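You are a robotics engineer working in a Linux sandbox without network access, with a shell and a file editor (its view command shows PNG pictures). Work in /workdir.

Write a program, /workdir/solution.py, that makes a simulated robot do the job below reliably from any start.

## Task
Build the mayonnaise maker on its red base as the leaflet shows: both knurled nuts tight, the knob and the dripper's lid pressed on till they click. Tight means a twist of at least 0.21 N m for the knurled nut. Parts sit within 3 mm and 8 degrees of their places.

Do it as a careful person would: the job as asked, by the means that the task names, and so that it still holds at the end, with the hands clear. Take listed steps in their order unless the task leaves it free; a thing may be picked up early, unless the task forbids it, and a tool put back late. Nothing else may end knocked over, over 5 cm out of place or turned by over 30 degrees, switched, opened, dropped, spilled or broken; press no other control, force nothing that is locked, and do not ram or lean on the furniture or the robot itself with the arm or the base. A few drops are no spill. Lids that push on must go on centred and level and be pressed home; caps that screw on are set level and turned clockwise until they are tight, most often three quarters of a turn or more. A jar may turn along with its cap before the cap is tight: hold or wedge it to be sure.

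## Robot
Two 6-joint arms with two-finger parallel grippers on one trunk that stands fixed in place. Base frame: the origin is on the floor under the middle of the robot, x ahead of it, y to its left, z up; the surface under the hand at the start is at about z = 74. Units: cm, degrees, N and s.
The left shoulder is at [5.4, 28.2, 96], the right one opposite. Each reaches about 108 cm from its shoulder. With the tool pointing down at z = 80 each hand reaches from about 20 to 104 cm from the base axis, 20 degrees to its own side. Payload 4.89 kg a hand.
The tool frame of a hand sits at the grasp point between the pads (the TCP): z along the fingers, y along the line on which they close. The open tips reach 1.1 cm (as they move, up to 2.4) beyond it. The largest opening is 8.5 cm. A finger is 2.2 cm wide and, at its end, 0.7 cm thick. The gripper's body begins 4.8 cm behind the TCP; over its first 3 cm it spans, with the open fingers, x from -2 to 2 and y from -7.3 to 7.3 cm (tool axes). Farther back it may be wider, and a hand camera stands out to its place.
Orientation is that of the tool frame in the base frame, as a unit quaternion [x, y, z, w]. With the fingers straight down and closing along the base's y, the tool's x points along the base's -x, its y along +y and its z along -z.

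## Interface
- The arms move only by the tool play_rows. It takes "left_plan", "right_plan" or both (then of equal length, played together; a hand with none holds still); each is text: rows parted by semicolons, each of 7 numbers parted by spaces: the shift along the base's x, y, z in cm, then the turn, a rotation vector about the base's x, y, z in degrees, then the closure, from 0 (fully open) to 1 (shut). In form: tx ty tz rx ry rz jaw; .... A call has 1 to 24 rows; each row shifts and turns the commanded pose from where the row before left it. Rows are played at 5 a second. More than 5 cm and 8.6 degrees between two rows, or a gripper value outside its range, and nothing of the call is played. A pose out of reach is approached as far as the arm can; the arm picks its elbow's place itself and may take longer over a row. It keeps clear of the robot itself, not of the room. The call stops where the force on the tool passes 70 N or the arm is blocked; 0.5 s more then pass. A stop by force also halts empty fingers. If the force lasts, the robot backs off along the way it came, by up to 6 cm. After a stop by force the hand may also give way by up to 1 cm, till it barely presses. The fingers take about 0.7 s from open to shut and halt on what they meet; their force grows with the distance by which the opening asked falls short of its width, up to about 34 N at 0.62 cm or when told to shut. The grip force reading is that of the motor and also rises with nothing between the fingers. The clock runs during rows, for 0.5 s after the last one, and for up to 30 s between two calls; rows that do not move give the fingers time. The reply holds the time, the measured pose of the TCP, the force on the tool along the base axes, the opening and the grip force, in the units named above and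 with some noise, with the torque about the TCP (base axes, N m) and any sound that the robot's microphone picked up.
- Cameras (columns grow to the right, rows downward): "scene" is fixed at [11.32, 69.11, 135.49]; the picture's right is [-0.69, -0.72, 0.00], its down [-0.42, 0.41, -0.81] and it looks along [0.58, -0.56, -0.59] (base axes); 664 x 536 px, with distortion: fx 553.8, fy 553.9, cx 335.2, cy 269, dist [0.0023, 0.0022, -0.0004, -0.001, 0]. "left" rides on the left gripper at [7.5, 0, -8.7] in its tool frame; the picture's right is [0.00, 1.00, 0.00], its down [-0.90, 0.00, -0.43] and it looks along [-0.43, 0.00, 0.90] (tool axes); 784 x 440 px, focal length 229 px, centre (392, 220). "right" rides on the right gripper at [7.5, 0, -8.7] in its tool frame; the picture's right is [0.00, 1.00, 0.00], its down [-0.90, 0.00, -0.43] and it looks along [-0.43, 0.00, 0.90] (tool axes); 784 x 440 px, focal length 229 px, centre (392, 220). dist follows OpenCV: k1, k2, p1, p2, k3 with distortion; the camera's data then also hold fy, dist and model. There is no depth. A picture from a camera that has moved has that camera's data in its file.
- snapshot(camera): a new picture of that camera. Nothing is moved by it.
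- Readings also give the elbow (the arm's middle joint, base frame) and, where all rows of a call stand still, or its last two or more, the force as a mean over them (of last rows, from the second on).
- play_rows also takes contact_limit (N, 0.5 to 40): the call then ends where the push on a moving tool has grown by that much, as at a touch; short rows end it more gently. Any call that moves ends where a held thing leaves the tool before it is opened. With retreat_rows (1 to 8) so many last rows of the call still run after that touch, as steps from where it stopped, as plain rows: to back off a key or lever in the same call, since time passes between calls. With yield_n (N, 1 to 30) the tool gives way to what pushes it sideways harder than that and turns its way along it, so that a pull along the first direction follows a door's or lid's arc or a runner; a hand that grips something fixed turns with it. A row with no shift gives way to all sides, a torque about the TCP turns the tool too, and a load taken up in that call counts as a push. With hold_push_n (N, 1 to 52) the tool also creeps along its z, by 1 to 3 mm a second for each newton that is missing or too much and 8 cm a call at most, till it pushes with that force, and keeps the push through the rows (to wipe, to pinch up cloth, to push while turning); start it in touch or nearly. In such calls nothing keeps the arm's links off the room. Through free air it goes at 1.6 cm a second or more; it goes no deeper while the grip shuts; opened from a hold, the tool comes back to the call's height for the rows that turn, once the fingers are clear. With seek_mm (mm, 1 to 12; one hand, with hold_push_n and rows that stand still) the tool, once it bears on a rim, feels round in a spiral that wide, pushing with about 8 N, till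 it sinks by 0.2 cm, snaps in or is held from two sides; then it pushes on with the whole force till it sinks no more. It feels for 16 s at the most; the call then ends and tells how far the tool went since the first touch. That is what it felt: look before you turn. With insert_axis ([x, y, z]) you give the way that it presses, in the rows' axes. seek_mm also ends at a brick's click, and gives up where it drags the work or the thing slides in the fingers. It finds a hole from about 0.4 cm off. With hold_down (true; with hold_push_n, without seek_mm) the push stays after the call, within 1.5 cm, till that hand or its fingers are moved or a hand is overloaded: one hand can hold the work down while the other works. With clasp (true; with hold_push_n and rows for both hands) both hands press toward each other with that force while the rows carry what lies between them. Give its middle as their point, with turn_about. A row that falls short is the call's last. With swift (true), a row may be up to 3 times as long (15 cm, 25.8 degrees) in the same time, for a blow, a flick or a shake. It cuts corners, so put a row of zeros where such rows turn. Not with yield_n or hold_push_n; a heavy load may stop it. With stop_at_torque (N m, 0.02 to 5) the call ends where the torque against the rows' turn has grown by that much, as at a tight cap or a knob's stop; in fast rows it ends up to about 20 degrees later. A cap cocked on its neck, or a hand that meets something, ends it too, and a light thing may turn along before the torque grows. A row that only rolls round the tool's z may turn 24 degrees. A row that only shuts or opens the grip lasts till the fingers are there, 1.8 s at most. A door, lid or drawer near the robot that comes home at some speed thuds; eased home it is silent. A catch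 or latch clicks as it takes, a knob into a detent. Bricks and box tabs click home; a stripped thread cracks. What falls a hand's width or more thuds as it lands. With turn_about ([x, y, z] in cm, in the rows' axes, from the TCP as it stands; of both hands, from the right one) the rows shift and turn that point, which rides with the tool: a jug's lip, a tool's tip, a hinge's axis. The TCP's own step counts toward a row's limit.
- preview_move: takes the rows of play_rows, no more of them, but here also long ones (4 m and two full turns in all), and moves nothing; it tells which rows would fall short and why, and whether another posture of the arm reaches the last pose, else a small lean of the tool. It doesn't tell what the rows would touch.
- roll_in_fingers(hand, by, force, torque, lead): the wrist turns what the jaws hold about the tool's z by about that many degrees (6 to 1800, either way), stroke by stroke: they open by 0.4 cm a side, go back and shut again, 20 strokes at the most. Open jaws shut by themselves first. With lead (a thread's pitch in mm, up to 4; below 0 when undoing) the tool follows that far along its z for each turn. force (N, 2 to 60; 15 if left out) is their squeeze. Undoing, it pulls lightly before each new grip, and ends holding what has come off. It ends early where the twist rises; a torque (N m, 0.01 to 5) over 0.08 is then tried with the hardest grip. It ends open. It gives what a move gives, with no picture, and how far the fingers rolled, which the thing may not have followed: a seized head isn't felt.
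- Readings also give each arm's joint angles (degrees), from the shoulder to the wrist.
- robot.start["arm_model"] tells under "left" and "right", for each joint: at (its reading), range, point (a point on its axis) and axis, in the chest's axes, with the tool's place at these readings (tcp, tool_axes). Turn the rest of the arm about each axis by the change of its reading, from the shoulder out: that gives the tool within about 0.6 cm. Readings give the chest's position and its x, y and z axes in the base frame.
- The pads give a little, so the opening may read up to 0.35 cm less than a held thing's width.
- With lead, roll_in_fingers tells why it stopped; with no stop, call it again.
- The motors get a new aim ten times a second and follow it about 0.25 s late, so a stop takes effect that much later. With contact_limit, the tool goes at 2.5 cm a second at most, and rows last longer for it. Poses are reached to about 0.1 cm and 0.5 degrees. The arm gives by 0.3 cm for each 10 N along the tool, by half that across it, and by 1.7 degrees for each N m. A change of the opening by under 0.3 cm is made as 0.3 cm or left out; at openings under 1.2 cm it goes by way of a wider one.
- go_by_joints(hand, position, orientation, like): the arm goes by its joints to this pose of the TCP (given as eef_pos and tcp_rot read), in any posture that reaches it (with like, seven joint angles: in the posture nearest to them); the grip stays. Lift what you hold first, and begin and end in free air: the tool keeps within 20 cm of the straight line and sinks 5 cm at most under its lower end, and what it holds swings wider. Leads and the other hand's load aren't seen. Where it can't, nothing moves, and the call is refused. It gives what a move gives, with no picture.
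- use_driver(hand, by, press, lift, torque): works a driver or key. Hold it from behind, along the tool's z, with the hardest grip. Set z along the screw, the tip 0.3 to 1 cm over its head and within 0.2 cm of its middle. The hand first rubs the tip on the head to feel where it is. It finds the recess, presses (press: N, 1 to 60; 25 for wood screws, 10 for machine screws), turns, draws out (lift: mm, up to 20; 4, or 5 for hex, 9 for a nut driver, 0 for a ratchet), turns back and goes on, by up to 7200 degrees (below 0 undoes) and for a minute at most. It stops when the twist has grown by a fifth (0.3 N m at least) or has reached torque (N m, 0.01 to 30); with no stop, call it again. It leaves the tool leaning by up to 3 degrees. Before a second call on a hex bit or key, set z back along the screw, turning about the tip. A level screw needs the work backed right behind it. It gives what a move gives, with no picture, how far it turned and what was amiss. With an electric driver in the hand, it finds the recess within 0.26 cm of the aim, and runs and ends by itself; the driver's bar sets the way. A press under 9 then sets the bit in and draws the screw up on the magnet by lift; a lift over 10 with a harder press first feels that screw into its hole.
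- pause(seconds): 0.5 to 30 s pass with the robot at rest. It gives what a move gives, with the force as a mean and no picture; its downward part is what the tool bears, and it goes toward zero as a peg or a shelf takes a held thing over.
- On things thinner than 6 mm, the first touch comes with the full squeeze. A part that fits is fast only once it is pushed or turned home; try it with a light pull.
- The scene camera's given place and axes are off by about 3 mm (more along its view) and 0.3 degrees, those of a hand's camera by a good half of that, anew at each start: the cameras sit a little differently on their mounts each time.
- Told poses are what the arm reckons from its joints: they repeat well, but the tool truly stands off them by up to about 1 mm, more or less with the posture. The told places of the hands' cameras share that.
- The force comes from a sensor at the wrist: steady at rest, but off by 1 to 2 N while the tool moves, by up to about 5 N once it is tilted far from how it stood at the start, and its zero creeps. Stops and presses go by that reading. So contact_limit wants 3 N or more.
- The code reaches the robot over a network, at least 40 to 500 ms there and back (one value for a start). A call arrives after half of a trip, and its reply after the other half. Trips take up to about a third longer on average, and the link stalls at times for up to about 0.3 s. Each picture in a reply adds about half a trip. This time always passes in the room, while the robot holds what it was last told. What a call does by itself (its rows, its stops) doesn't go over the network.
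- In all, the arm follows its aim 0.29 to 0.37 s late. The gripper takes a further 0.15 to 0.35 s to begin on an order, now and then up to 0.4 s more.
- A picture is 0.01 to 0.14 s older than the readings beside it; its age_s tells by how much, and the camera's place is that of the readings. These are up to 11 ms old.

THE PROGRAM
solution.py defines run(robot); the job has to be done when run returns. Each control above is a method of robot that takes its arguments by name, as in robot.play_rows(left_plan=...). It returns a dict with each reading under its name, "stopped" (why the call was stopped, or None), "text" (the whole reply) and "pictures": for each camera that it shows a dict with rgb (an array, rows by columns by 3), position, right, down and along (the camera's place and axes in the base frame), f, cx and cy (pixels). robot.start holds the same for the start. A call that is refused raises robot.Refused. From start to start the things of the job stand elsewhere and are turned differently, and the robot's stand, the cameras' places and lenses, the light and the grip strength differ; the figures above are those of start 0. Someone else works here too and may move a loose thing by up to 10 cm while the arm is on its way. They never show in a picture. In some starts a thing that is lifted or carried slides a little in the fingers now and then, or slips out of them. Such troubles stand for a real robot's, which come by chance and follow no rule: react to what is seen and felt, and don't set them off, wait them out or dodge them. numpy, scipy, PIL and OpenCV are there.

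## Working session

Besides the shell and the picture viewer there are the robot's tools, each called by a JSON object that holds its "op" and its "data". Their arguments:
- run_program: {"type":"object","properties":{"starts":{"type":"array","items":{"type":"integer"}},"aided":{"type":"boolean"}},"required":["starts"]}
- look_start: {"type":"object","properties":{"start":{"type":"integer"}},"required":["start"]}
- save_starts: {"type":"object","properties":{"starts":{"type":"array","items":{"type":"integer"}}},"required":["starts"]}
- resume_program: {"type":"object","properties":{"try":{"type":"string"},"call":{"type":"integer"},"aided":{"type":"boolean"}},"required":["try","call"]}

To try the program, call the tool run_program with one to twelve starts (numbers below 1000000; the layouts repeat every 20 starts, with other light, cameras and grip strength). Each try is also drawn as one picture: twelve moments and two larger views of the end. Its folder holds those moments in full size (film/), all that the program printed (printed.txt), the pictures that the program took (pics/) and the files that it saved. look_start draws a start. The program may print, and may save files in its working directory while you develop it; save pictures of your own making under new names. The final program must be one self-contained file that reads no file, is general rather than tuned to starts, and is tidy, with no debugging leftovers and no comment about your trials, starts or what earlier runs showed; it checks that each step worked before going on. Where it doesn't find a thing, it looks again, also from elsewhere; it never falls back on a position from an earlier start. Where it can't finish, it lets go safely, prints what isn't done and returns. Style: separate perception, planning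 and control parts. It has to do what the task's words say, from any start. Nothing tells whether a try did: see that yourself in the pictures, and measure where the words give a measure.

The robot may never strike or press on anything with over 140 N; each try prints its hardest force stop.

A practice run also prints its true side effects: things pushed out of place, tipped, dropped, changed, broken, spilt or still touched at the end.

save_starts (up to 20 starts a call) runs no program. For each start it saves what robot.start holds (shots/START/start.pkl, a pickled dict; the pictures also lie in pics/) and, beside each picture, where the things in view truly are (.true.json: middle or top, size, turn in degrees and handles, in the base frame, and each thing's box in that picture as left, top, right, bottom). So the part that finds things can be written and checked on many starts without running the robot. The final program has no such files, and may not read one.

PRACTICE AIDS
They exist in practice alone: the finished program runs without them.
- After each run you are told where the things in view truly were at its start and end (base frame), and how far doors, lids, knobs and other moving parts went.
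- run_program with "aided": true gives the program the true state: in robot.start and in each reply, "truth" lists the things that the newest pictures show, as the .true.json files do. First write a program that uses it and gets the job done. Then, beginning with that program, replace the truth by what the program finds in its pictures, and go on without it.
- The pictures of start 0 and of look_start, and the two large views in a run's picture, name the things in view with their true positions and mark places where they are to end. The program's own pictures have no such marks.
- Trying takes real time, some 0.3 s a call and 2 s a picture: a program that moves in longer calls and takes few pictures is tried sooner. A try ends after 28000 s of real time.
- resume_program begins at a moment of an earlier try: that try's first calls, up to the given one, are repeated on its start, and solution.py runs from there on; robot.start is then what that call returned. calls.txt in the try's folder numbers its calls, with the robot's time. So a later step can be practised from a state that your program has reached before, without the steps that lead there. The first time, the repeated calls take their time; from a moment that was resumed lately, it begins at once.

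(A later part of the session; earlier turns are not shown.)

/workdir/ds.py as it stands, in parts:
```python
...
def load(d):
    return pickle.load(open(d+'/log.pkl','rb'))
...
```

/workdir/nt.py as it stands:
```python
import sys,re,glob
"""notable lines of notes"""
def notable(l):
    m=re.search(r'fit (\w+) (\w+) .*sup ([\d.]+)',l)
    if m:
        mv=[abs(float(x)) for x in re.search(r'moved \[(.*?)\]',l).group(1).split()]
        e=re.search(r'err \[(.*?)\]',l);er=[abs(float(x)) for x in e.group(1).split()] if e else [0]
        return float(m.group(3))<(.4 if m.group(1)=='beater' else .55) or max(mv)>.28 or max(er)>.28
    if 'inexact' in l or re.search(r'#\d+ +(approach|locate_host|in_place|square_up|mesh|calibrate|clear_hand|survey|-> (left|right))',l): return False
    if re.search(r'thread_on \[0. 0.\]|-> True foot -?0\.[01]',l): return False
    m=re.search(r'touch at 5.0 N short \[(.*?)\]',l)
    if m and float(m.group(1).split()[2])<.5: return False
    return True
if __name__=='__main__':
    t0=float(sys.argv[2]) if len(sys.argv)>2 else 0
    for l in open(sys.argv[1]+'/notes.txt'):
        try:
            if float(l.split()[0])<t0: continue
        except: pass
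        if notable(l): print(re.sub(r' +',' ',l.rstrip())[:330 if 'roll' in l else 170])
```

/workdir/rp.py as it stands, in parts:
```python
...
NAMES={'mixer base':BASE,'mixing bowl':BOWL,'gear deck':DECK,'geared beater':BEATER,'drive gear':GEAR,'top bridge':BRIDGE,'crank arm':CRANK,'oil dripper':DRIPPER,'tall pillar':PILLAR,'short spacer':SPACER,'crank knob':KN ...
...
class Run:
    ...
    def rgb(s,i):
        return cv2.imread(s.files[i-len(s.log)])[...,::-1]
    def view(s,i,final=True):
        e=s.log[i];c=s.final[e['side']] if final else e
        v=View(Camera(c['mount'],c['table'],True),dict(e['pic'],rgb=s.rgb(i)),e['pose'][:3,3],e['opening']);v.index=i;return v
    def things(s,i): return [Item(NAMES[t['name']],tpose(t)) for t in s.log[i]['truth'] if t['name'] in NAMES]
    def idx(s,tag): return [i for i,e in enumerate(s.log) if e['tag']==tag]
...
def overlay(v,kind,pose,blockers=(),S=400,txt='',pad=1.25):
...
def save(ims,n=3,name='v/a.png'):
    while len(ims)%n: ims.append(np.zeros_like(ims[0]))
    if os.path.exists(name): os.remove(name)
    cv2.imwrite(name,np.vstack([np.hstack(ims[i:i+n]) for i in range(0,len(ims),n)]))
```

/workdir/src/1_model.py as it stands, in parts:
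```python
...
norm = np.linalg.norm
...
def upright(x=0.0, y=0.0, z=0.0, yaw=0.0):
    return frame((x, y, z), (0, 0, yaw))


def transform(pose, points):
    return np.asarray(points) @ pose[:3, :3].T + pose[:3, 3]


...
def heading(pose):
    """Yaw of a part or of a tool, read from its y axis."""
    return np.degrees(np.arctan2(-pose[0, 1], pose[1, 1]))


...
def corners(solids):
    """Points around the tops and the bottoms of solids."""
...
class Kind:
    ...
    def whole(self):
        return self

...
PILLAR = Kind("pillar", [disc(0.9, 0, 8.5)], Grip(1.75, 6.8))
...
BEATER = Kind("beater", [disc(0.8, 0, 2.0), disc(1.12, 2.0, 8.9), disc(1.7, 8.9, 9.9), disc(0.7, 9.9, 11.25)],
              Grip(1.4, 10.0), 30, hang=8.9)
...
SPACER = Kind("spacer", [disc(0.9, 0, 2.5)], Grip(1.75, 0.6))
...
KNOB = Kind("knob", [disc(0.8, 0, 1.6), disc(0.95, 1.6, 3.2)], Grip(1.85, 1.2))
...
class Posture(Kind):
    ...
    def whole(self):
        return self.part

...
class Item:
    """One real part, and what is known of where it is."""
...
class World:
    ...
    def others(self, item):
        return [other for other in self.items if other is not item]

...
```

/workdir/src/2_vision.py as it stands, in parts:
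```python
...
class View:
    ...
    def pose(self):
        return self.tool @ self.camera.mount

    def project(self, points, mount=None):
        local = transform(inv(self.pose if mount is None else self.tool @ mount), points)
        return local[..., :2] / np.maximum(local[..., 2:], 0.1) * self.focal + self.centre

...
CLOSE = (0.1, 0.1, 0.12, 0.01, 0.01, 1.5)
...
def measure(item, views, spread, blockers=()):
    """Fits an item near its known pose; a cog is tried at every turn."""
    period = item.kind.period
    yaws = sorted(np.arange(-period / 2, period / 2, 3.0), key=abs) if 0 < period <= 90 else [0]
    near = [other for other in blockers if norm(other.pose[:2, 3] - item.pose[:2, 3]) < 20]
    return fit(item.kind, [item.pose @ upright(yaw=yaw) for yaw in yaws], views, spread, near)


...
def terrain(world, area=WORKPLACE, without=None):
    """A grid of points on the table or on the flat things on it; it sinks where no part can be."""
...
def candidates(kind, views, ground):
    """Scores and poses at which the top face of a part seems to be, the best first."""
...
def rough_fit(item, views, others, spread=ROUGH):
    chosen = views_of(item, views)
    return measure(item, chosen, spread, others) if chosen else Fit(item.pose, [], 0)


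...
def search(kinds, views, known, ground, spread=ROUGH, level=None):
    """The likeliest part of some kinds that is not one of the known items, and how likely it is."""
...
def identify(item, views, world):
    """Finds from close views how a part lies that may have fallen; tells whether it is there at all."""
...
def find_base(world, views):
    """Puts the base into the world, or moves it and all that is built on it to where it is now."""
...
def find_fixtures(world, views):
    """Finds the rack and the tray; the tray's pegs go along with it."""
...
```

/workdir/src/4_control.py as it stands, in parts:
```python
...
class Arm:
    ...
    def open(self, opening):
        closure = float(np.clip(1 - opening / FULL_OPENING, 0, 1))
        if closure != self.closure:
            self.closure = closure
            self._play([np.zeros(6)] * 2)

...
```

```bash
cd /workdir && cat t_fall.py; grep -n "INJECTED" runs/023_start57/notes.txt; python3 nt.py runs/023_start57 | sed -n 1,90p | cut -c1-220
```

```text
from rp import *
import multiprocessing as mp,json
def wholepose(it): return it.pose if it.kind is it.kind.whole else it.pose@it.kind.lean
def centre(it):
    c=corners(it.kind.whole.solids);return transform(wholepose(it),(c.min(0)+c.max(0))/2)
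def tilt(it): return np.degrees(np.arccos(np.clip(wholepose(it)[2,2],-1,1)))
def job(d):
    R=Run(d);V0=[R.view(i) for i in R.idx('survey')[:6]];w0=World();take_stock(w0,V0);out=[];ims=[]
    sw=R.idx('sweep');V=[R.view(i) for i in sw]
    T=list({(t['name'],tuple(t['centre'])):t for i in sw for t in R.log[i]['truth'] if t['name'] in NAMES}.values())
    for i,e in enumerate(R.log):
        t=e.get('target')
        if not t or t['tilt']<3: continue
        k=NAMES[t['name']];c=np.array(t['centre'])
        w=World([],w0.fixtures)
        for u in T:
            if u['name']==t['name'] and norm(c-u['centre'])<.5: continue
            ku=NAMES[u['name']]
            if u['tilt']<8: w.items.append(Item(ku,tpose(u)))
            else: w.items.append(Item(Kind('x',[disc(max(u['size'])/2 if ku is BOWL else 1.2,0,2.5)]),upright(*u['centre'][:2],u['centre'][2]-1.2)))
        t0=time.time();it=find_part(w,V,k,False);s='%s %s t%d: '%(d[-2:],k.name,t['tilt'])
        s+='search %s t%.0f'%(centre(it)-c,tilt(it)) if it else 'NOT FOUND'
        it=Item(k,upright(*c));w.items.append(it);vs=[R.view(i)]+views_of(it,V)
        ok=identify(it,vs,w)
        s+=' | ident %s t%.0f'%(centre(it)-c,tilt(it)) if ok else ' | NO IDENT'
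        if ok: s+=' %s'%np.array(measure(it,vs,(.01,)*6,w.others(it)).shares)
        out.append(s+' %.0fs'%(time.time()-t0));ims.append(overlay(vs[0],it.kind,it.pose,S=170,txt=s[:16]))
    return out,ims
if __name__=='__main__':
    I=[]
    with mp.Pool(2) as p:
        for o,ims in p.imap(job,sorted(sum((glob.glob(a) for a in sys.argv[1:]),[]))): print(*o,sep='\n',flush=True);I+=ims
    save(I,7)
76:  313.3 #173   INJECTED DROP pillar [ 69.87 -10.06 101.49]
 43.3 #28 fit base ROUGH [12] sup 0.00 n 0 moved [0. 0. 0.] [-0. 0. 0.] err [-0.05 -0.03 0.02] -0.2 tilt 0
 63.5 #40 stock base[ 62.9 11.2 74. -78. ] bridge[ 77.1 18.4 74.1 -89.8] deck[ 56.7 37.1 74.1 -99.7] bowl[72.2 40.5 74.1 -0.1] gear[45.3 -2.4 74.1 -2.6] beater[ 82.3 -11.
 63.5 #40 ===== 0 bowl
 88.9 #43 close_in bowl left pitch -0 yaw -0 -> pitch 0 yaw -18 cost 0.0 to [62.87 11.15 75.64]
 126.6 #68 ===== 1 pillar
 130.8 #70 close_in pillar left pitch 28 yaw -30 -> pitch 28 yaw -48 cost 3.7 to [61.12 19.51 76.16]
 147.2 #82 STOPPED play_rows stopped in row 5 (left hand): the held thing left the tool; the commanded pose is now the measured one
 147.2 #82 SETBACK stopped in row 5 (left hand): the held thing left the tool; the commanded pose is now the measured one
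 168.8 #96 stock base[ 62.8 11.2 74. -78.2] bridge[ 77.1 18.4 74.1 -89.7] deck[ 56.7 37.1 74.2 -99.8] gear[45.3 -2.5 74. -2.8] beater[ 82.3 -11.4 75.1 -1.1] beater[85.3 -
 168.8 #96 examine
 187.3 #107 identify pillar [38, 39, 40] False UPRIGHT at [ 71.35 -18. 79.42] tilt 0 err [-0.05 0. 0.02] true tilt 0
 187.3 #107 find_part pillar ('UPRIGHT', array([ 71.36, -18. , 75.16]))
 187.3 #107 examine
 204.9 #119 identify pillar [41, 42, 43] False UPRIGHT at [ 71.36 -18. 79.41] tilt 0 err [-0.04 0. 0.01] true tilt 0
 204.9 #119 find_part pillar (90, array([51.98, 38.62, 73.83]))
 204.9 #119 examine
 233.4 #132 identify pillar [44, 45, 46] False 90 at [51.97 38.64 74.72] tilt 91 err [-19.43 56.64 -4.68] true tilt 0
 233.4 #132 find_part pillar (90, array([51.98, 38.64, 73.74]))
 233.4 #132 examine
 259.1 #144 identify pillar [47, 48, 49] False 90 at [51.97 38.67 74.64] tilt 92 err [-19.43 56.67 -4.76] true tilt 0
 259.1 #144 find_part pillar (90, array([51.98, 38.63, 73.78]))
 259.1 #144 examine
 284.5 #156 identify pillar [50, 51, 52] False 90 at [51.97 38.65 74.67] tilt 91 err [-19.43 56.65 -4.73] true tilt 0
 284.5 #156 ===== 1 pillar
 294.1 #159 close_in pillar left pitch 28 yaw -30 -> pitch 28 yaw -48 cost 3.7 to [61.12 19.51 76.16]
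 311.5 #172 heard: thud
 313.3 #173 INJECTED DROP pillar [ 69.87 -10.06 101.49]
 316.4 #175 SETBACK the pillar has slipped out
 359.4 #203 stock base[ 62.8 11.2 74. -78.2] bridge[ 77.1 18.5 74.2 -89.8] deck[ 56.7 37.1 74.2 -99.8] gear[45.3 -2.4 73.9 -2.6] beater[ 82.2 -11.3 75.1 -1. ] beater[85.3
 359.4 #203 find_part pillar ('UPRIGHT', array([ 70.51, -11.56, 75.09]))
 359.4 #203 examine
 379.6 #214 identify pillar [72, 73, 74] False UPRIGHT at [ 70.51 -11.56 79.34] tilt 0 err [ 0.01 -0.06 -0.06] true tilt 0
 379.6 #214 find_part pillar ('UPRIGHT', array([ 71.38, -17.99, 75.15]))
 379.6 #214 examine
 397.6 #226 identify pillar [75, 76, 77] False UPRIGHT at [ 71.38 -17.99 79.4 ] tilt 0 err [-0.02 0.01 -0. ] true tilt 0
 397.6 #226 find_part pillar (90, array([85.42, 12.47, 74.33]))
 397.6 #226 examine
 424.5 #236 identify pillar [78, 79, 80] True 90 at [85.37 12.58 74.93] tilt 90 err [14.87 24.08 -4.47] true tilt 0
 424.5 #236 find_part pillar (90, array([60.98, 35.76, 73.87]))
 424.5 #236 examine
 451.1 #247 identify pillar [81, 82, 83] False 90 at [60.97 35.7 74.76] tilt 87 err [-9.53 47.2 -4.64] true tilt 0
 451.1 #247 find_part pillar (90, array([60.99, 35.75, 73.86]))
 451.1 #247 examine
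 477.1 #259 identify pillar [84, 85, 86] False 90 at [60.98 35.69 74.75] tilt 86 err [-9.52 47.19 -4.65] true tilt 0
 477.1 #259 find_part spacer (0, array([ 71.61, -13.1 , 75.07]))
 477.1 #259 examine
 499.0 #271 identify spacer [87, 88, 89] True UPRIGHT at [ 71.61 -13.05 76.51] tilt 0 err [ 0.01 -0.05 0.11] true tilt 0
 499.0 #271 ===== 1 pillar
 499.0 #271 SETBACK no hand can get at the fallen pillar
 544.0 #299 stock base[ 62.8 11.2 74. -78.2] bridge[ 77.1 18.5 74.2 -89.9] deck[ 56.7 37.1 74.2 -99.8] gear[45.3 -2.4 74. -2.6] beater[ 82.2 -11.4 75.1 -0.9] beater[85.3 
 544.0 #299 find_part pillar ('UPRIGHT', array([ 70.52, -11.55, 75.12]))
 544.0 #299 examine
 564.2 #310 identify pillar [103, 104, 105] False UPRIGHT at [ 70.52 -11.55 79.37] tilt 0 err [ 0.02 -0.05 -0.03] true tilt 0
 564.2 #310 find_part pillar ('UPRIGHT', array([ 71.39, -18.01, 75.12]))
 564.2 #310 examine
 581.9 #322 identify pillar [106, 107, 108] False UPRIGHT at [ 71.39 -18.01 79.37] tilt 0 err [-0.01 -0.01 -0.03] true tilt 0
 581.9 #322 find_part pillar (90, array([61.02, 35.76, 74.03]))
 581.9 #322 examine
 611.5 #335 identify pillar [109, 110, 111] False 90 at [61.01 35.69 74.92] tilt 86 err [-9.49 47.19 -4.48] true tilt 0
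 611.5 #335 find_part pillar (90, array([51.74, 37.33, 74.09]))
 611.5 #335 examine
 635.5 #347 identify pillar [112, 113, 114] True 90 at [51.7 37.21 74.88] tilt 82 err [-18.8 48.71 -4.52] true tilt 0
 635.5 #347 find_part spacer (0, array([ 71.61, -13.05, 75.13]))
 635.5 #347 examine
 656.7 #359 identify spacer [115, 116, 117] True UPRIGHT at [ 71.59 -13.04 76.51] tilt 0 err [-0.01 -0.04 0.11] true tilt 0
 656.7 #359 ===== 1 pillar
 656.7 #359 SETBACK no hand can get at the fallen pillar
 701.5 #387 stock base[ 62.8 11.2 74. -78.2] bridge[ 77.1 18.5 74.2 -89.8] deck[ 56.7 37.1 74.2 -99.8] gear[45.3 -2.4 74. -2.6] beater[ 82.2 -11.4 75.2 -0.8] beater[85.3 
 701.5 #387 find_part spacer (0, array([ 71.55, -13.02, 75.26]))
 701.5 #387 examine
 722.8 #398 identify spacer [131, 132, 133] True UPRIGHT at [ 71.66 -13.02 76.45] tilt 0 err [ 0.06 -0.02 0.05] true tilt 0
 722.8 #398 ===== 1 pillar
 722.8 #398 SETBACK no hand can get at the fallen pillar
 765.6 #426 stock base[ 62.8 11.2 74. -78.2] bridge[ 77.1 18.5 74.1 -89.9] deck[ 56.7 37.1 74.2 -99.8] gear[45.3 -2.4 74. -2.5] beater[ 82.2 -11.4 75.2 -0.7] beater[85.3 
 765.6 #426 find_part spacer (0, array([ 71.55, -13.01, 75.32]))
 765.6 #426 examine
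 789.9 #437 identify spacer [147, 148, 149] True UPRIGHT at [ 71.56 -13.03 76.51] tilt 0 err [-0.04 -0.03 0.11] true tilt 0
 789.9 #437 ===== 1 pillar
 789.9 #437 SETBACK no hand can get at the fallen pillar
 834.7 #465 stock base[ 62.8 11.2 74. -78.2] bridge[ 77.1 18.5 74.2 -89.7] deck[ 56.7 37.1 74.2 -99.8] gear[45.3 -2.4 74. -2.6] beater[ 82.2 -11.4 75.2 -1. ] beater[85.3 
 834.7 #465 find_part spacer (0, array([ 71.58, -13.06, 75.23]))
 834.7 #465 examine
 858.0 #476 identify spacer [163, 164, 165] True UPRIGHT at [ 71.62 -13.03 76.45] tilt 0 err [ 0.02 -0.03 0.05] true tilt 0
 858.0 #476 ===== 1 pillar
 858.0 #476 SETBACK no hand can get at the fallen pillar
 900.7 #504 stock base[ 62.8 11.2 74. -78.2] bridge[ 77.1 18.5 74.1 -89.8] deck[ 56.7 37.1 74.2 -99.8] gear[45.3 -2.4 74. -2.6] beater[ 82.2 -11.4 75.1 -0.8] beater[85.3 
 900.7 #504 find_part spacer (90, array([ 74.63, -17.25, 74.17]))
 900.7 #504 examine
 928.2 #516 identify spacer [179, 180, 181] True UPRIGHT at [ 71.6 -13.04 76.46] tilt 0 err [ 0. -0.04 0.06] true tilt 0
 928.2 #516 ===== 1 pillar
```

```bash
cd /workdir && cat > t_id.py <<'EOF'
from rp import *
import multiprocessing as mp
KINDS={k.name:k for k in list(globals().values()) if type(k) is Kind}
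def wholepose(it): return it.pose@it.kind.lean if it.fallen else it.pose
def centre(it):
    c=corners(it.kind.whole.solids);return transform(wholepose(it),(c.min(0)+c.max(0))/2)
def tilt(it): return np.degrees(np.arccos(np.clip(wholepose(it)[2,2],-1,1)))
def cases(pats):
    out=[]
    for d in sorted(sum((glob.glob(a) for a in pats),[])):
        seen=[]
        for n,e in enumerate(pickle.load(open(d+'/log.pkl','rb')).get('idents') or []):
            key=np.r_[e['pose'][:3,3],e['pose'][:2,0]]
            if any(k==e['kind'] and norm(key-q)<.4 for k,q in seen): continue
            seen.append((e['kind'],key));out.append((d,n))
    return out
def setup(d,n):
    R=Run(d);e=pickle.load(open(d+'/log.pkl','rb'))['idents'][n];vs=[R.view(i) for i in e['views']];k=KINDS[e['kind']]
    it=Item(k,upright(*e['pose'][:3,3]));w=World([Item(KINDS[a],p) for a,p in e['others']]+[it],[Item(KINDS[a],p) for a,p in e['fix']])
    T=[t for i in e['views'] for t in R.log[i]['truth'] if NAMES.get(t['name']) is k and norm(np.array(t['centre'][:2])-it.pose[:2,3])<9 and not any(norm(np.array(t['centre'][:2])-o.pose[:2,3])<.5 for o in w.others(it) if o.kind is k)]
    return R,e,vs,it,w,T
def job(c):
    d,n=c;R,e,vs,it,w,T=setup(d,n);t0=time.time();p0=it.pose[:3,3];ok=identify(it,vs,w)
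    t=min(T,key=lambda t:norm(centre(it)-t['centre'])) if T else None
    s='%s/%d %s true %s '%(d[5:8]+d[-2:],n,it.kind.name,t and t['tilt'])
    good=(not ok and not t) or bool(ok and t and norm(centre(it)-t['centre'])<.45 and (abs(tilt(it)-t['tilt'])<12 or it.kind.whole in(PILLAR,SPACER) and abs(180-tilt(it)-t['tilt'])<12))
    if ok: f=measure(it,vs,(.01,)*6,w.others(it));s+='got %.0f %s n%d err %s'%(tilt(it),np.array(f.shares),f.count,t and centre(it)-t['centre'])
    else: s+='NONE at %s'%(t and np.array(t['centre'])-p0)
    return good,s+' %.0fs'%(time.time()-t0)
if __name__=='__main__':
    C=cases(sys.argv[1:]);g=0
    with mp.Pool(2) as p,open('v/id.txt','w') as f:
        for good,s in p.imap(job,C):
            g+=good;print('ok ' if good else 'BAD',s,file=f,flush=True)
            if not good: print(s,flush=True)
    print(g,'of',len(C))
EOF
export OMP_NUM_THREADS=1 OPENBLAS_NUM_THREADS=1; time python3 t_id.py 'runs/023*'; for s in 46 47 50 51; do echo; cat runs/023_start$s/printed.txt | cut -c1-150; done
```

```text
02346/4 gear true 0 NONE at [0.03 0.01 2.41] 2s
02346/6 pillar true 0 NONE at [0.08 0.03 4.25] 2s
02346/8 pillar true None got 90 [0.5  0.86 0.83] n435 err None 3s
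02346/9 nut true None got 90 [0.53 0.65 0.79] n247 err None 2s
02346/10 nut true None got 178 [0.55 0.45 0.37] n336 err None 2s
02346/11 nut true None got 89 [0.66 0.38 0.54] n251 err None 2s
02346/12 nut true None got 0 [0.95 0.88 0.92] n207 err None 2s
02347/4 spacer true None got 0 [0.97 0.89 0.95] n96 err None 1s
02347/12 nut true None got 90 [0.6  0.51 0.34] n252 err None 2s
02350/0 beater true 0 NONE at [ 1.67  0.42 -3.19] 1s
02350/1 beater true 0 NONE at [ 2.13  5.56 -2.81] 1s
02350/5 lid true None got 180 [0.81 0.74 0.73] n356 err None 2s
02350/6 beater true 0 NONE at [-0.09  0.06 -2.43] 1s
02350/10 crank true 90 NONE at [-0.49  0.21  0.8 ] 4s
02350/11 crank true 90 NONE at [-0.22  0.27  0.57] 4s
02350/18 gear true 121 NONE at [ 2.27 -2.6   1.5 ] 1s
02350/19 gear true 121 NONE at [ 0.36 -0.39  1.38] 2s
02350/22 pillar true 0 NONE at [ 0.01 -0.04  4.13] 1s
02350/23 pillar true None got 89 [0.43 0.85 0.83] n435 err None 3s
02350/24 nut true None got 90 [0.53 0.38 0.45] n245 err None 2s
02350/25 gear true 120 NONE at [-0.05 -0.52  1.59] 2s
02351/10 gear true 0 NONE at [ 0.   -0.09  2.39] 2s
02351/12 pillar true 0 NONE at [ 0.09 -0.06  4.13] 2s
02351/13 pillar true None got 90 [0.45 0.84 0.83] n438 err None 2s
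02351/16 nut true None got 90 [0.63 0.56 0.37] n254 err None 2s
02352/0 beater true 85 NONE at [-4.86 -0.73  1.38] 1s
02355/0 beater true 68 NONE at [4.76 0.29 0.57] 1s
02355/3 beater true 68 NONE at [4.59 0.28 0.96] 1s
02357/0 pillar true 0 NONE at [ 0.05 -0.    4.23] 3s
02357/5 pillar true 0 NONE at [-0.01  0.06  4.31] 2s
02357/7 pillar true None got 90 [0.46 0.73 0.82] n434 err None 3s
46 of 77

lid 90 SETBACK no plan to topple
crank SETBACK no plan to topple
spacer 90 | 90 U
gear SETBACK the gear is not where it was
pillar SETBACK the pillar is not where it was
nut 90 180 | 90 U
knob 87 | U

knob 87 | U
lid SETBACK the lid is not where it was
crank SETBACK no plan to topple
spacer 90 | U
gear SETBACK the gear is not where it was
pillar SETBACK the pillar is not where it was
nut SETBACK the nut has rolled away

knob 87 | U
lid 90 180 | SETBACK the lid is not where it was
crank 90 180 | SETBACK the crank has rolled away
spacer 90 | 90 U
gear SETBACK the gear has rolled away
pillar SETBACK the pillar is not where it was
nut 90 SETBACK the nut is not where it was

lid 90 180 | 90 SETBACK the hand met something on its way to the lid
crank 90 180 | 90 SETBACK stopped in row 4 (right hand): the held thing left the tool; the commanded pose is now the measured one
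spacer 90 | U
gear SETBACK the gear is not where it was
pillar SETBACK the pillar is not where it was
nut SETBACK the nut has rolled away
knob 87 | U
real	1m19.806s
user	2m26.781s
sys	0m9.153s
```

```bash
cd /workdir && cat > t_idv.py <<'EOF'
from t_id import *
def pic(c):
    d,n=c;R,e,vs,it,w,T=setup(d,n);ok=identify(it,vs,w);ims=[]
    p=np.array(T[0]['centre']) if T and not ok else centre(it)
    for v in vs[:3]:
        if ok: ims.append(overlay(v,it.kind,it.pose,S=S,txt='%s/%d %s'%(d[-2:],n,it.kind.name),pad=1.6))
        else:
            c=v.project(p[None])[0];h=max(it.kind.height*.9,3)*229/norm(v.pose[:3,3]-p);s=S/2/h;M=np.array([[s,0,S/2-c[0]*s],[0,s,S/2-c[1]*s]])
            im=cv2.warpAffine(np.clip(v.rgb[...,::-1]*100,0,255).astype(np.uint8),M,(S,S),flags=cv2.INTER_CUBIC);cv2.putText(im,'%s/%d %s -'%(d[-2:],n,it.kind.name),(4,14),0,.5,(0,255,255),1);ims.append(im)
    return ims+[np.zeros((S,S,3),np.uint8)]*(3-len(ims))
S=190
if __name__=='__main__':
    C=[(glob.glob('runs/%s_start*%s'%(a[:3],a[3:].split('/')[0]))[0],int(a.split('/')[1])) for a in sys.argv[1:]]
    with mp.Pool(2) as p: save(sum(p.map(pic,C),[]),6)
EOF
export OMP_NUM_THREADS=1; python3 t_idv.py 02346/8 02346/9 02346/10 02346/11 02347/12 02350/0 02350/10 02350/19 02352/0 02355/0
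```

```text
(no output)
```

View /workdir/v/a.png

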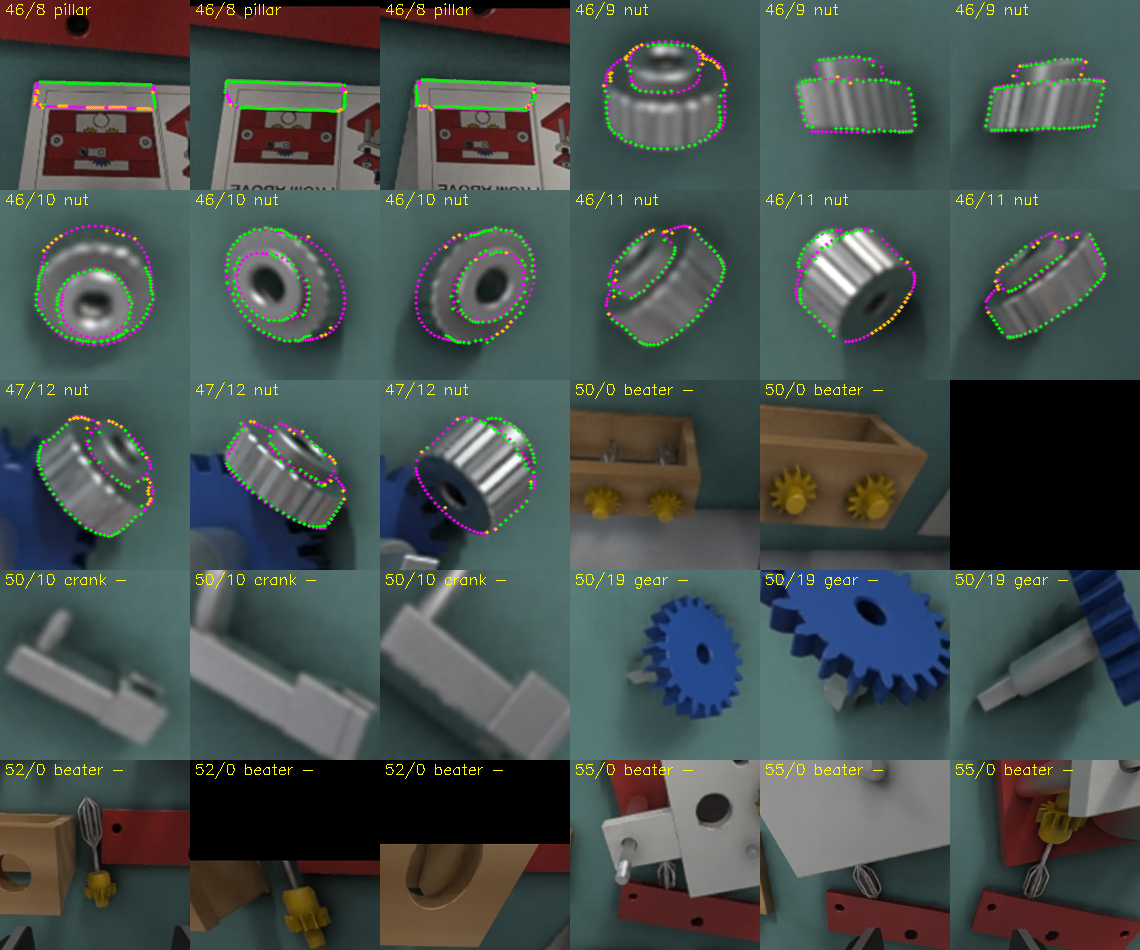

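```bash
cd /workdir && sed -n 1,22p runs/023_start50/notes.txt | cut -c1-700; cat t_stock.py
```

```text
    0.0 #0  survey
   10.4 #7   fit base ROUGH [2, 1] sup 0.75 n 417 moved [0.13 0.01 0.  ] [0.  0.  0.1] err [-0.17 -0.09  0.  ] 0.1 tilt 0
   10.4 #7   calibrate
   36.5 #21    fit base ROUGH [3] sup 0.91 n 208 moved [-0.    0.07 -0.1 ] [-0. -0. -0.] err [-0.17 -0.02 -0.1 ] 0.1 tilt 0
   36.5 #21    fit base ROUGH [4] sup 0.95 n 186 moved [ 0.09  0.23 -0.09] [-0. -0.  0.] err [-0.07  0.14 -0.09] 0.1 tilt 0
   36.5 #21    fit base ROUGH [5] sup 0.94 n 187 moved [ 0.15 -0.11 -0.03] [ 0.  0. -0.] err [-0.02 -0.2  -0.03] 0.1 tilt 0
   36.5 #21    fit base ROUGH [6] sup 0.92 n 153 moved [0.01 0.05 0.04] [ 0.  0. -0.] err [-0.16 -0.05  0.04] 0.1 tilt 0
   36.5 #21    fit base ROUGH [7] sup 0.88 n 210 moved [-0.02  0.08  0.05] [-0.  0.  0.] err [-0.18 -0.01  0.06] 0.1 tilt 0
   36.5 #21    fit base ROUGH [8] sup 0.93 n 210 moved [-0.01  0.04 -0.02] [-0. -0.  0.] err [-0.18 -0.05 -0.02] 0.1 tilt 0
   36.5 #21    fit base ROUGH [9] sup 0.92 n 206 moved [-0.02  0.03 -0.01] [-0. -0. -0.] err [-0.18 -0.06 -0.  ] 0.1 tilt 0
   49.4 #28   fit base ROUGH [0] sup 0.77 n 187 moved [ 0.02 -0.12  0.04] [-0.  0. -0.] err [ 0.01 -0.14 -0.02] 0.1 tilt 0
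   49.4 #28   fit base ROUGH [1] sup 0.77 n 210 moved [ 0.01 -0.02  0.07] [-0. -0.  0.] err [-0.   -0.04  0.01] 0.1 tilt 0
   49.4 #28   fit base ROUGH [2] sup 0.88 n 207 moved [ 0.02 -0.04  0.01] [-0. -0. -0.] err [ 0.   -0.05 -0.05] 0.1 tilt 0
   49.4 #28   fit base ROUGH [10] sup 0.86 n 198 moved [ 0.05  0.22 -0.17] [0.  0.  0.2] err [ 0.04  0.21 -0.23] 0.3 tilt 0
   49.4 #28   fit base ROUGH [11] sup 0.92 n 190 moved [-0.11  0.1  -0.07] [-0.  -0.   0.2] err [-0.13  0.08 -0.13] 0.3 tilt 0
   49.4 #28   fit base ROUGH [12] sup 0.00 n 0 moved [0. 0. 0.] [ 0.  0. -0.] err [-0.01 -0.02 -0.06] 0.1 tilt 0
   49.4 #28   calibrate
   72.2 #40    fit base ROUGH [13] sup 0.89 n 206 moved [-0.04 -0.01 -0.06] [-0.  -0.   0.2] err [-0.05 -0.03 -0.12] 0.3 tilt 0
   72.2 #40    fit base ROUGH [14] sup 0.92 n 186 moved [ 0.07  0.07 -0.05] [0.  0.  0.2] err [ 0.05  0.05 -0.11] 0.3 tilt 0
   72.2 #40    fit base ROUGH [15] sup 0.93 n 186 moved [ 0.03 -0.16  0.01] [-0.  -0.   0.1] err [ 0.02 -0.18 -0.05] 0.2 tilt 0
   72.2 #40    fit base ROUGH [16] sup 0.84 n 158 moved [ 0.01 -0.05  0.07] [ 0.  -0.   0.2] err [ 0.   -0.07  0.01] 0.3 tilt 0
   72.2 #40    fit base ROUGH [17] sup 0.89 n 210 moved [-0.06 -0.02 -0.04] [ 0.  -0.   0.3] err [-0.07 -0.03 -0.09] 0.4 tilt 0
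from rp import *
import multiprocessing as mp
def job(d):
    R=Run(d);idx=R.idx('survey')[:6];V=[R.view(i) for i in idx];w=World();t0=time.time();out=[]
    global search
    S=[];_s=search
    def s2(kinds,*a,**k):
        r=_s(kinds,*a,**k);S.append('%s %.2f'%(kinds[0].name,r[1]));return r
    search=s2
    try: take_stock(w,V)
    except Setback as e: out.append(str(e))
    search=_s
    T={(t['name'],tuple(t['centre'])):t for i in idx for t in R.log[i]['truth']}.values()
    for it in w.items:
        c=[tpose(t)[:3,3]-it.pose[:3,3] for t in T if NAMES.get(t['name']) is it.kind]
        e=min(c,key=norm) if c else None
        if e is not None and norm(e)>.45 and not (it.kind in(NUT,SPACER) and len(c)<2): out.append('%s off %s'%(it.kind.name,e))
    out+=['lacks '+k.name for k in SEARCH_ORDER if w.lacks(k)]
    return d[5:],'%.0fs'%(time.time()-t0),[x for x in S if float(x.split()[1])<1.35],out
if __name__=='__main__':
    with mp.Pool(2) as p:
        for r in p.imap(job,sorted(sum((glob.glob(a) for a in sys.argv[1:]),[]))): print(*r)
```

```bash
cd /workdir && grep -n "stock\|find_part\|identify" runs/023_start50/notes.txt | head -8 | cut -c1-620; python3 - <<'EOF'
from rp import *
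R=Run('runs/023_start50');idx=R.idx('survey')[:6];V=[R.view(i) for i in idx];w=World();find_base(w,V);find_fixtures(w,V)
print([(f.kind.name,f.pose[:3,3],heading(f.pose)) for f in w.fixtures])
print([(t['name'],t['centre']) for t in R.log[idx[2]]['truth'] if 'beater' in t['name'] or 'rack' in t['name']])
for s,p in candidates(BEATER,V,terrain(w)):
    f=rough_fit(Item(BEATER,p),V,[]);print('%.2f'%s,p[:3,3],np.array(f.shares),f.count,f.pose[:3,3])
cv2.imwrite('v/a.png',np.vstack([R.rgb(i)[...,::-1] for i in idx[1:3]]))
EOF
```

```text
24:   72.2 #40   stock base[ 63.4  13.   74.  -87.8] bridge[ 74.4   8.7  74.1 -90.2] deck[ 55.8  37.5  74.1 -91.6] bowl[74.  37.9 73.9  0. ] gear[46.8  3.7 74.1 11.2] beater[90.7 -9.6 75.2 -3. ] dripper[ 90.3 -15.1  82.1   0. ] pillar[ 72.5 -18.8  75.3   0. ] pillar[ 73.1 -23.7  75.3   0. ] nut[ 67.6 -19.9  75.3  -0.2] nut[ 66.5 -12.   75.3  -0.7] lid[74.2 28.1 74.  -0. ] crank[ 53.7 -10.4  74.1 -50.4] knob[ 54.5 -21.4  74.    0. ] spacer[71.2 -8.9 75.3 -0. ] spacer[ 71.9 -13.8  75.3   0. ]
25:   72.2 #40   find_part beater (85, array([89.33, -4.02, 83.99]))
27:   99.3 #44    identify beater [19, 20] False 85 at [94.38 -2.88 84.12] tilt 70 err [3.38 0.72 3.32] true tilt 0
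28:   99.3 #44   find_part beater (85, array([88.87, -9.16, 83.61]))
30:  113.4 #52    identify beater [21, 22, 23] False 85 at [ 93.89 -10.4   83.28] tilt 65 err [ 3.29 -0.8   2.48] true tilt 0
31:  113.4 #52   find_part beater None
42:  197.4 #91    identify knob [30, 31, 32] True 87 at [ 45.01 -18.96  75.01] tilt 87 err [ 0.01 -0.06  0.11] true tilt 86
51:  279.7 #129    identify knob [38, 39, 40] True UPRIGHT at [ 44.7  -19.44  75.67] tilt 0 err [ 0.   -0.04  0.07] true tilt 0
[('tray', array([ 69.69, -16.6 ,  74.17]), np.float64(97.52313704102872)), ('rack', array([90.71, -9.11, 74.11]), np.float64(86.14529518482641))]
[('geared beater', [91.0, -3.6, 80.8]), ('geared beater', [90.6, -9.6, 80.8])]
0.74 [90.4  -9.6  75.21] [0.54 0.32] 130 [90.72 -9.55 75.17]
0.72 [90.8  -3.6  75.21] [0.39 0.28] 129 [91.11 -3.59 75.17]
```

View /workdir/v/a.png

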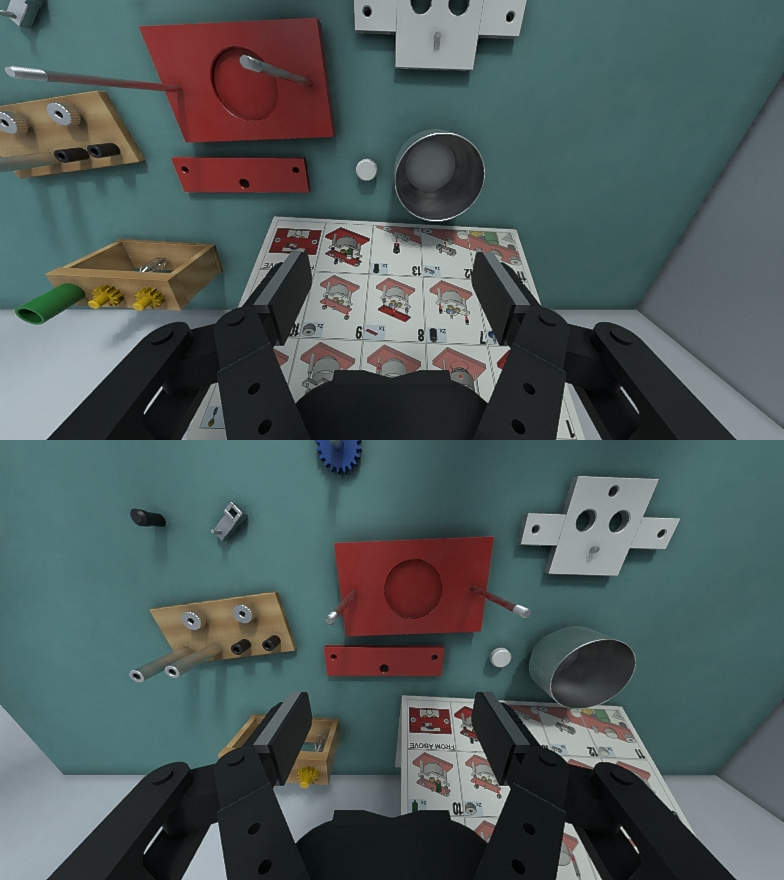

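```bash
cd /workdir && python3 - <<'EOF'
import re,glob,collections,numpy as np
S=collections.defaultdict(list)
for f in glob.glob('runs/018*/notes.txt')+glob.glob('runs/023*/notes.txt'):
    for l in open(f):
        m=re.search(r'fit (\w+) ([A-Z_]+) \[(.*?)\] sup ([\d.]+) n (\d+)',l)
        if m and int(m.group(5))>0: S[m.group(1),m.group(2)].append(float(m.group(4)))
for k in sorted(S):
    v=np.array(S[k])
    if np.percentile(v,5)<.55 and k[1] not in('TWISTED',): print(k,len(v),np.percentile(v,[0,5,25,50]).round(2))
EOF
```

```text
('base', 'CLOSE') 133 [0.23 0.28 0.75 0.83]
('beater', 'CLOSE') 78 [0.22 0.41 0.53 0.68]
('beater', 'GRIPPED') 27 [0.23 0.32 0.4  0.5 ]
('beater', 'SLID') 75 [0.34 0.5  0.65 0.69]
('bridge', 'CLOSE') 22 [0.01 0.06 0.92 0.94]
('crank', 'SLID') 18 [0.47 0.5  0.63 0.69]
('dripper', 'SLID') 24 [0.43 0.47 0.55 0.65]
('knob', 'CLOSE') 27 [0.   0.   0.52 0.84]
('knob', 'ROUGH') 13 [0.   0.38 0.93 0.96]
('knob', 'SLID') 15 [0.   0.5  0.82 0.88]
('lid', 'GRIPPED') 8 [0.39 0.49 0.72 0.8 ]
('lid', 'SLID') 22 [0.54 0.55 0.7  0.78]
('pillar', 'SLID') 119 [0.4  0.53 0.74 0.79]
```

```bash
cd /workdir && grep -H "fit beater \(CLOSE\|ROUGH\)" runs/018*/notes.txt runs/023*/notes.txt | awk '{for(i=1;i<=NF;i++) if($i=="sup" && $(i+1)<0.47) print}' | cut -c6-170; grep -H "fit knob \(CLOSE\|ROUGH\)\|fit bridge CLOSE" runs/018*/notes.txt runs/023*/notes.txt | awk '{for(i=1;i<=NF;i++) if($i=="sup" && $(i+1)<0.47) print}' | cut -c6-170
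```

```text
018_start33/notes.txt:  341.0 #217    fit beater CLOSE [71, 72, 73] sup 0.41 n 163 moved [-0.01  0.01 -0.01] [-0.  -0.  -0.1] err [ 0.03 -0.04  0.08] 0.7 tilt 0
018_start35/notes.txt:  263.2 #156    fit beater CLOSE [52, 53, 54] sup 0.44 n 182 moved [ 0.01 -0.01 -0.02] [ 0.  -0.   0.1] err [-0.07  0.02  0.06] 0.2 tilt 0
018_start35/notes.txt:  374.5 #223    fit beater CLOSE [79, 80, 81] sup 0.40 n 192 moved [ 0.03 -0.   -0.04] [0. 0. 0.] err [-0.07  0.03  0.07] 0.1 tilt 0
018_start36/notes.txt:  303.7 #159    fit beater CLOSE [53, 54, 55] sup 0.43 n 188 moved [-0.01  0.01  0.02] [ 0. -0.  0.] err [-0.09 -0.08 -0.04] -0.1 tilt 0
018_start36/notes.txt:  358.4 #186    fit beater CLOSE [61, 62, 63] sup 0.22 n 196 moved [ 0.01  0.   -0.03] [0. 0. 0.] err [-0.02 -0.01  0.08] 0.1 tilt 0
018_start36/notes.txt:  413.4 #212    fit beater CLOSE [70, 71, 72] sup 0.43 n 194 moved [0.   0.01 0.  ] [-0.   0.  -0.1] err [-0.02 -0.01  0.07] 0.1 tilt 0
018_start40/notes.txt:  281.7 #157    fit beater CLOSE [52, 53, 54] sup 0.43 n 184 moved [ 0.01  0.01 -0.03] [-0.   0.  -0.1] err [ 0.01 -0.04 -0.02] 0.1 tilt 0
018_start40/notes.txt:  330.2 #185    fit beater CLOSE [60, 61, 62] sup 0.40 n 130 moved [-0.01 -0.    0.02] [-0.  -0.  -0.1] err [ 0.01 -0.   -0.02] 0.3 tilt 0
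018_start41/notes.txt:  445.7 #247    fit beater CLOSE [87, 88, 89] sup 0.46 n 188 moved [ 0.02 -0.01 -0.06] [0.  0.  0.1] err [-0.07  0.02  0.09] -0.4 tilt 0
023_start55/notes.txt:  268.6 #166    fit beater CLOSE [55, 56, 57] sup 0.39 n 194 moved [ 0.02  0.01 -0.05] [-0.   0.   0.2] err [0.03 0.03 0.04] 0.2 tilt 0
023_start55/notes.txt:  323.4 #197    fit beater CLOSE [67, 68, 69] sup 0.45 n 195 moved [ 0.05 -0.01 -0.07] [0.  0.  0.1] err [-0.04 -0.02  0.05] 0.4 tilt 0
023_start56/notes.txt:  285.4 #166    fit beater CLOSE [55, 56, 57] sup 0.43 n 193 moved [-0.05  0.03  0.09] [-0.   0.   0.1] err [-0.    0.01 -0.01] 0.2 tilt 0
018_start33/notes.txt: 1090.4 #525    fit knob CLOSE [163, 164, 165] sup 0.03 n 72 moved [ 0.  0. -0.] [-0. -0. -0.] err [4.25 9.97 0.68] 0.0 tilt 86
018_start33/notes.txt: 1134.1 #549    fit knob CLOSE [172, 173] sup 0.08 n 55 moved [-0.05 -0.02 -0.12] [0. 0. 0.] err [0.09 0.6  0.63] 0.0 tilt 86
018_start33/notes.txt: 1194.0 #586    fit knob CLOSE [187, 188] sup 0.11 n 56 moved [-0.03 -0.   -0.09] [ 0.  0. -0.] err [0.11 0.63 0.68] 0.0 tilt 86
018_start34/notes.txt: 1121.7 #513     fit knob CLOSE [158] sup 0.00 n 13 moved [ 0.04  0.01 -0.05] [-0.  0.  0.] err [ 0.07 -0.04  0.02] 0.0 tilt 3
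018_start34/notes.txt: 1123.5 #515     fit knob CLOSE [158, 159] sup 0.45 n 31 moved [ 0.02  0.03 -0.19] [-0.  0.  0.] err [ 0.06 -0.02 -0.11] 0.0 tilt 3
018_start36/notes.txt:  617.4 #325    fit bridge CLOSE [104, 105] sup 0.01 n 303 moved [ 0.   -0.   -0.01] [ 0. -0.  0.] err [-2.95 -4.43 -0.05] -0.0 tilt 0
018_start37/notes.txt: 1228.1 #572    fit knob ROUGH [180] sup 0.00 n 11 moved [ 0.03  0.   -0.  ] [0. 0. 0.] err [ 0.02 -0.01  0.04] 0.0 tilt 0
018_start37/notes.txt: 1286.8 #612    fit knob CLOSE [194] sup 0.00 n 14 moved [ 0.03 -0.19 -0.08] [ 0. -0. -0.] err [ 0.06 -0.14 -0.07] 0.0 tilt 3
018_start38/notes.txt: 1156.2 #521     fit knob CLOSE [159] sup 0.00 n 9 moved [-0.03  0.   -0.06] [ 0. -0.  0.] err [-0.01 -0.11  0.11] 0.0 tilt 3
018_start45/notes.txt:  496.2 #288    fit bridge CLOSE [92, 93] sup 0.02 n 305 moved [ 0.    0.01 -0.07] [ 0.  0. -0.] err [ 0.67 -7.55  0.05] -1.1 tilt 0
```

```bash
cd /workdir && python3 - <<'EOF'
from rp import *
ims=[]
for d,i in (('018_start37',180),('018_start37',194),('018_start38',159),('018_start34',158)):
    R=Run('runs/'+d);v=R.view(i);k=[t for t in R.things(i) if t.kind is KNOB][0]
    ims.append(overlay(v,KNOB,k.pose,S=260,pad=4,txt='%d %.1f'%(i,v.opening)))
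R=Run('runs/018_start36')
for i in (61,62,63):
    v=R.view(i);k=min([t for t in R.things(i) if t.kind is BEATER],key=lambda t:norm(t.pose[:2,3]-R.log[63]['pose'][:2,3]));f=measure(k,[v],CLOSE);ims.append(overlay(v,BEATER,f.pose,S=260,pad=1.6,txt='%.2f'%f.support))
save(ims,4)
EOF
```

```text
Traceback (most recent call last):
  File "<stdin>", line 5, in <module>
AttributeError: 'View' object has no attribute 'opening'
```

View /workdir/v/a.png

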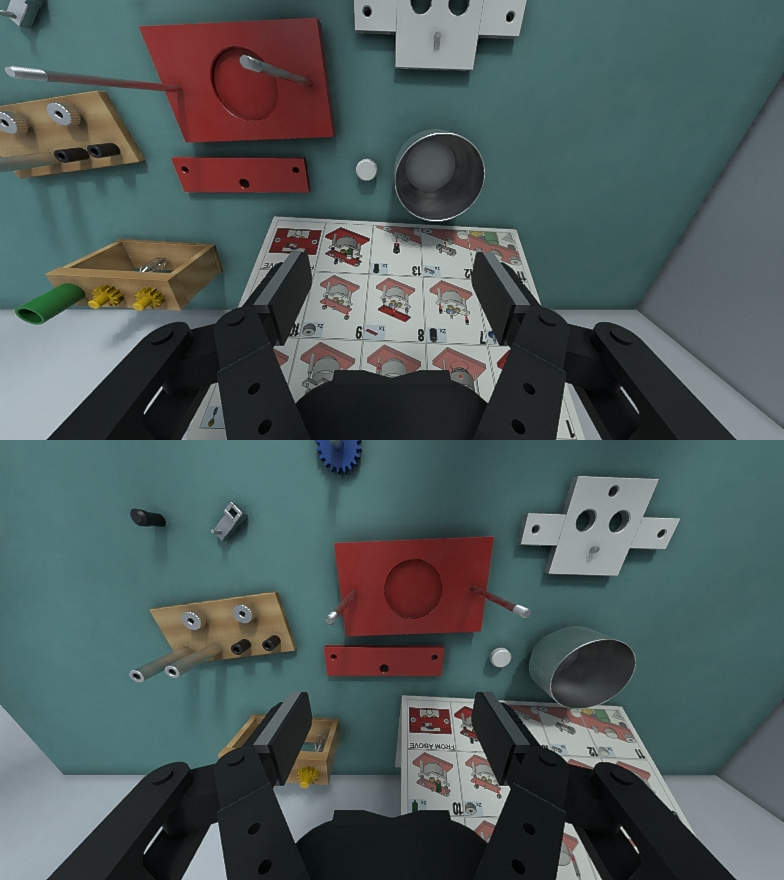

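```bash
cd /workdir && rm -f v/a.png && python3 - <<'EOF'
from rp import *
ims=[]
for d,i in (('018_start37',180),('018_start37',194),('018_start38',159),('018_start34',158)):
    R=Run('runs/'+d);v=R.view(i);k=[t for t in R.things(i) if t.kind is KNOB][0]
    ims.append(overlay(v,KNOB,k.pose,S=240,pad=4,txt='%d %.1f'%(i,R.log[i]['opening'])))
R=Run('runs/018_start36')
for i in (61,62,63):
    v=R.view(i);k=min([t for t in R.things(i) if t.kind is BEATER],key=lambda t:norm(t.pose[:2,3]-R.log[63]['pose'][:2,3]));f=measure(k,[v],CLOSE);ims.append(overlay(v,BEATER,f.pose,S=240,pad=1.6,txt='%.2f'%f.support))
save(ims,4)
EOF
```

```text
(no output)
```

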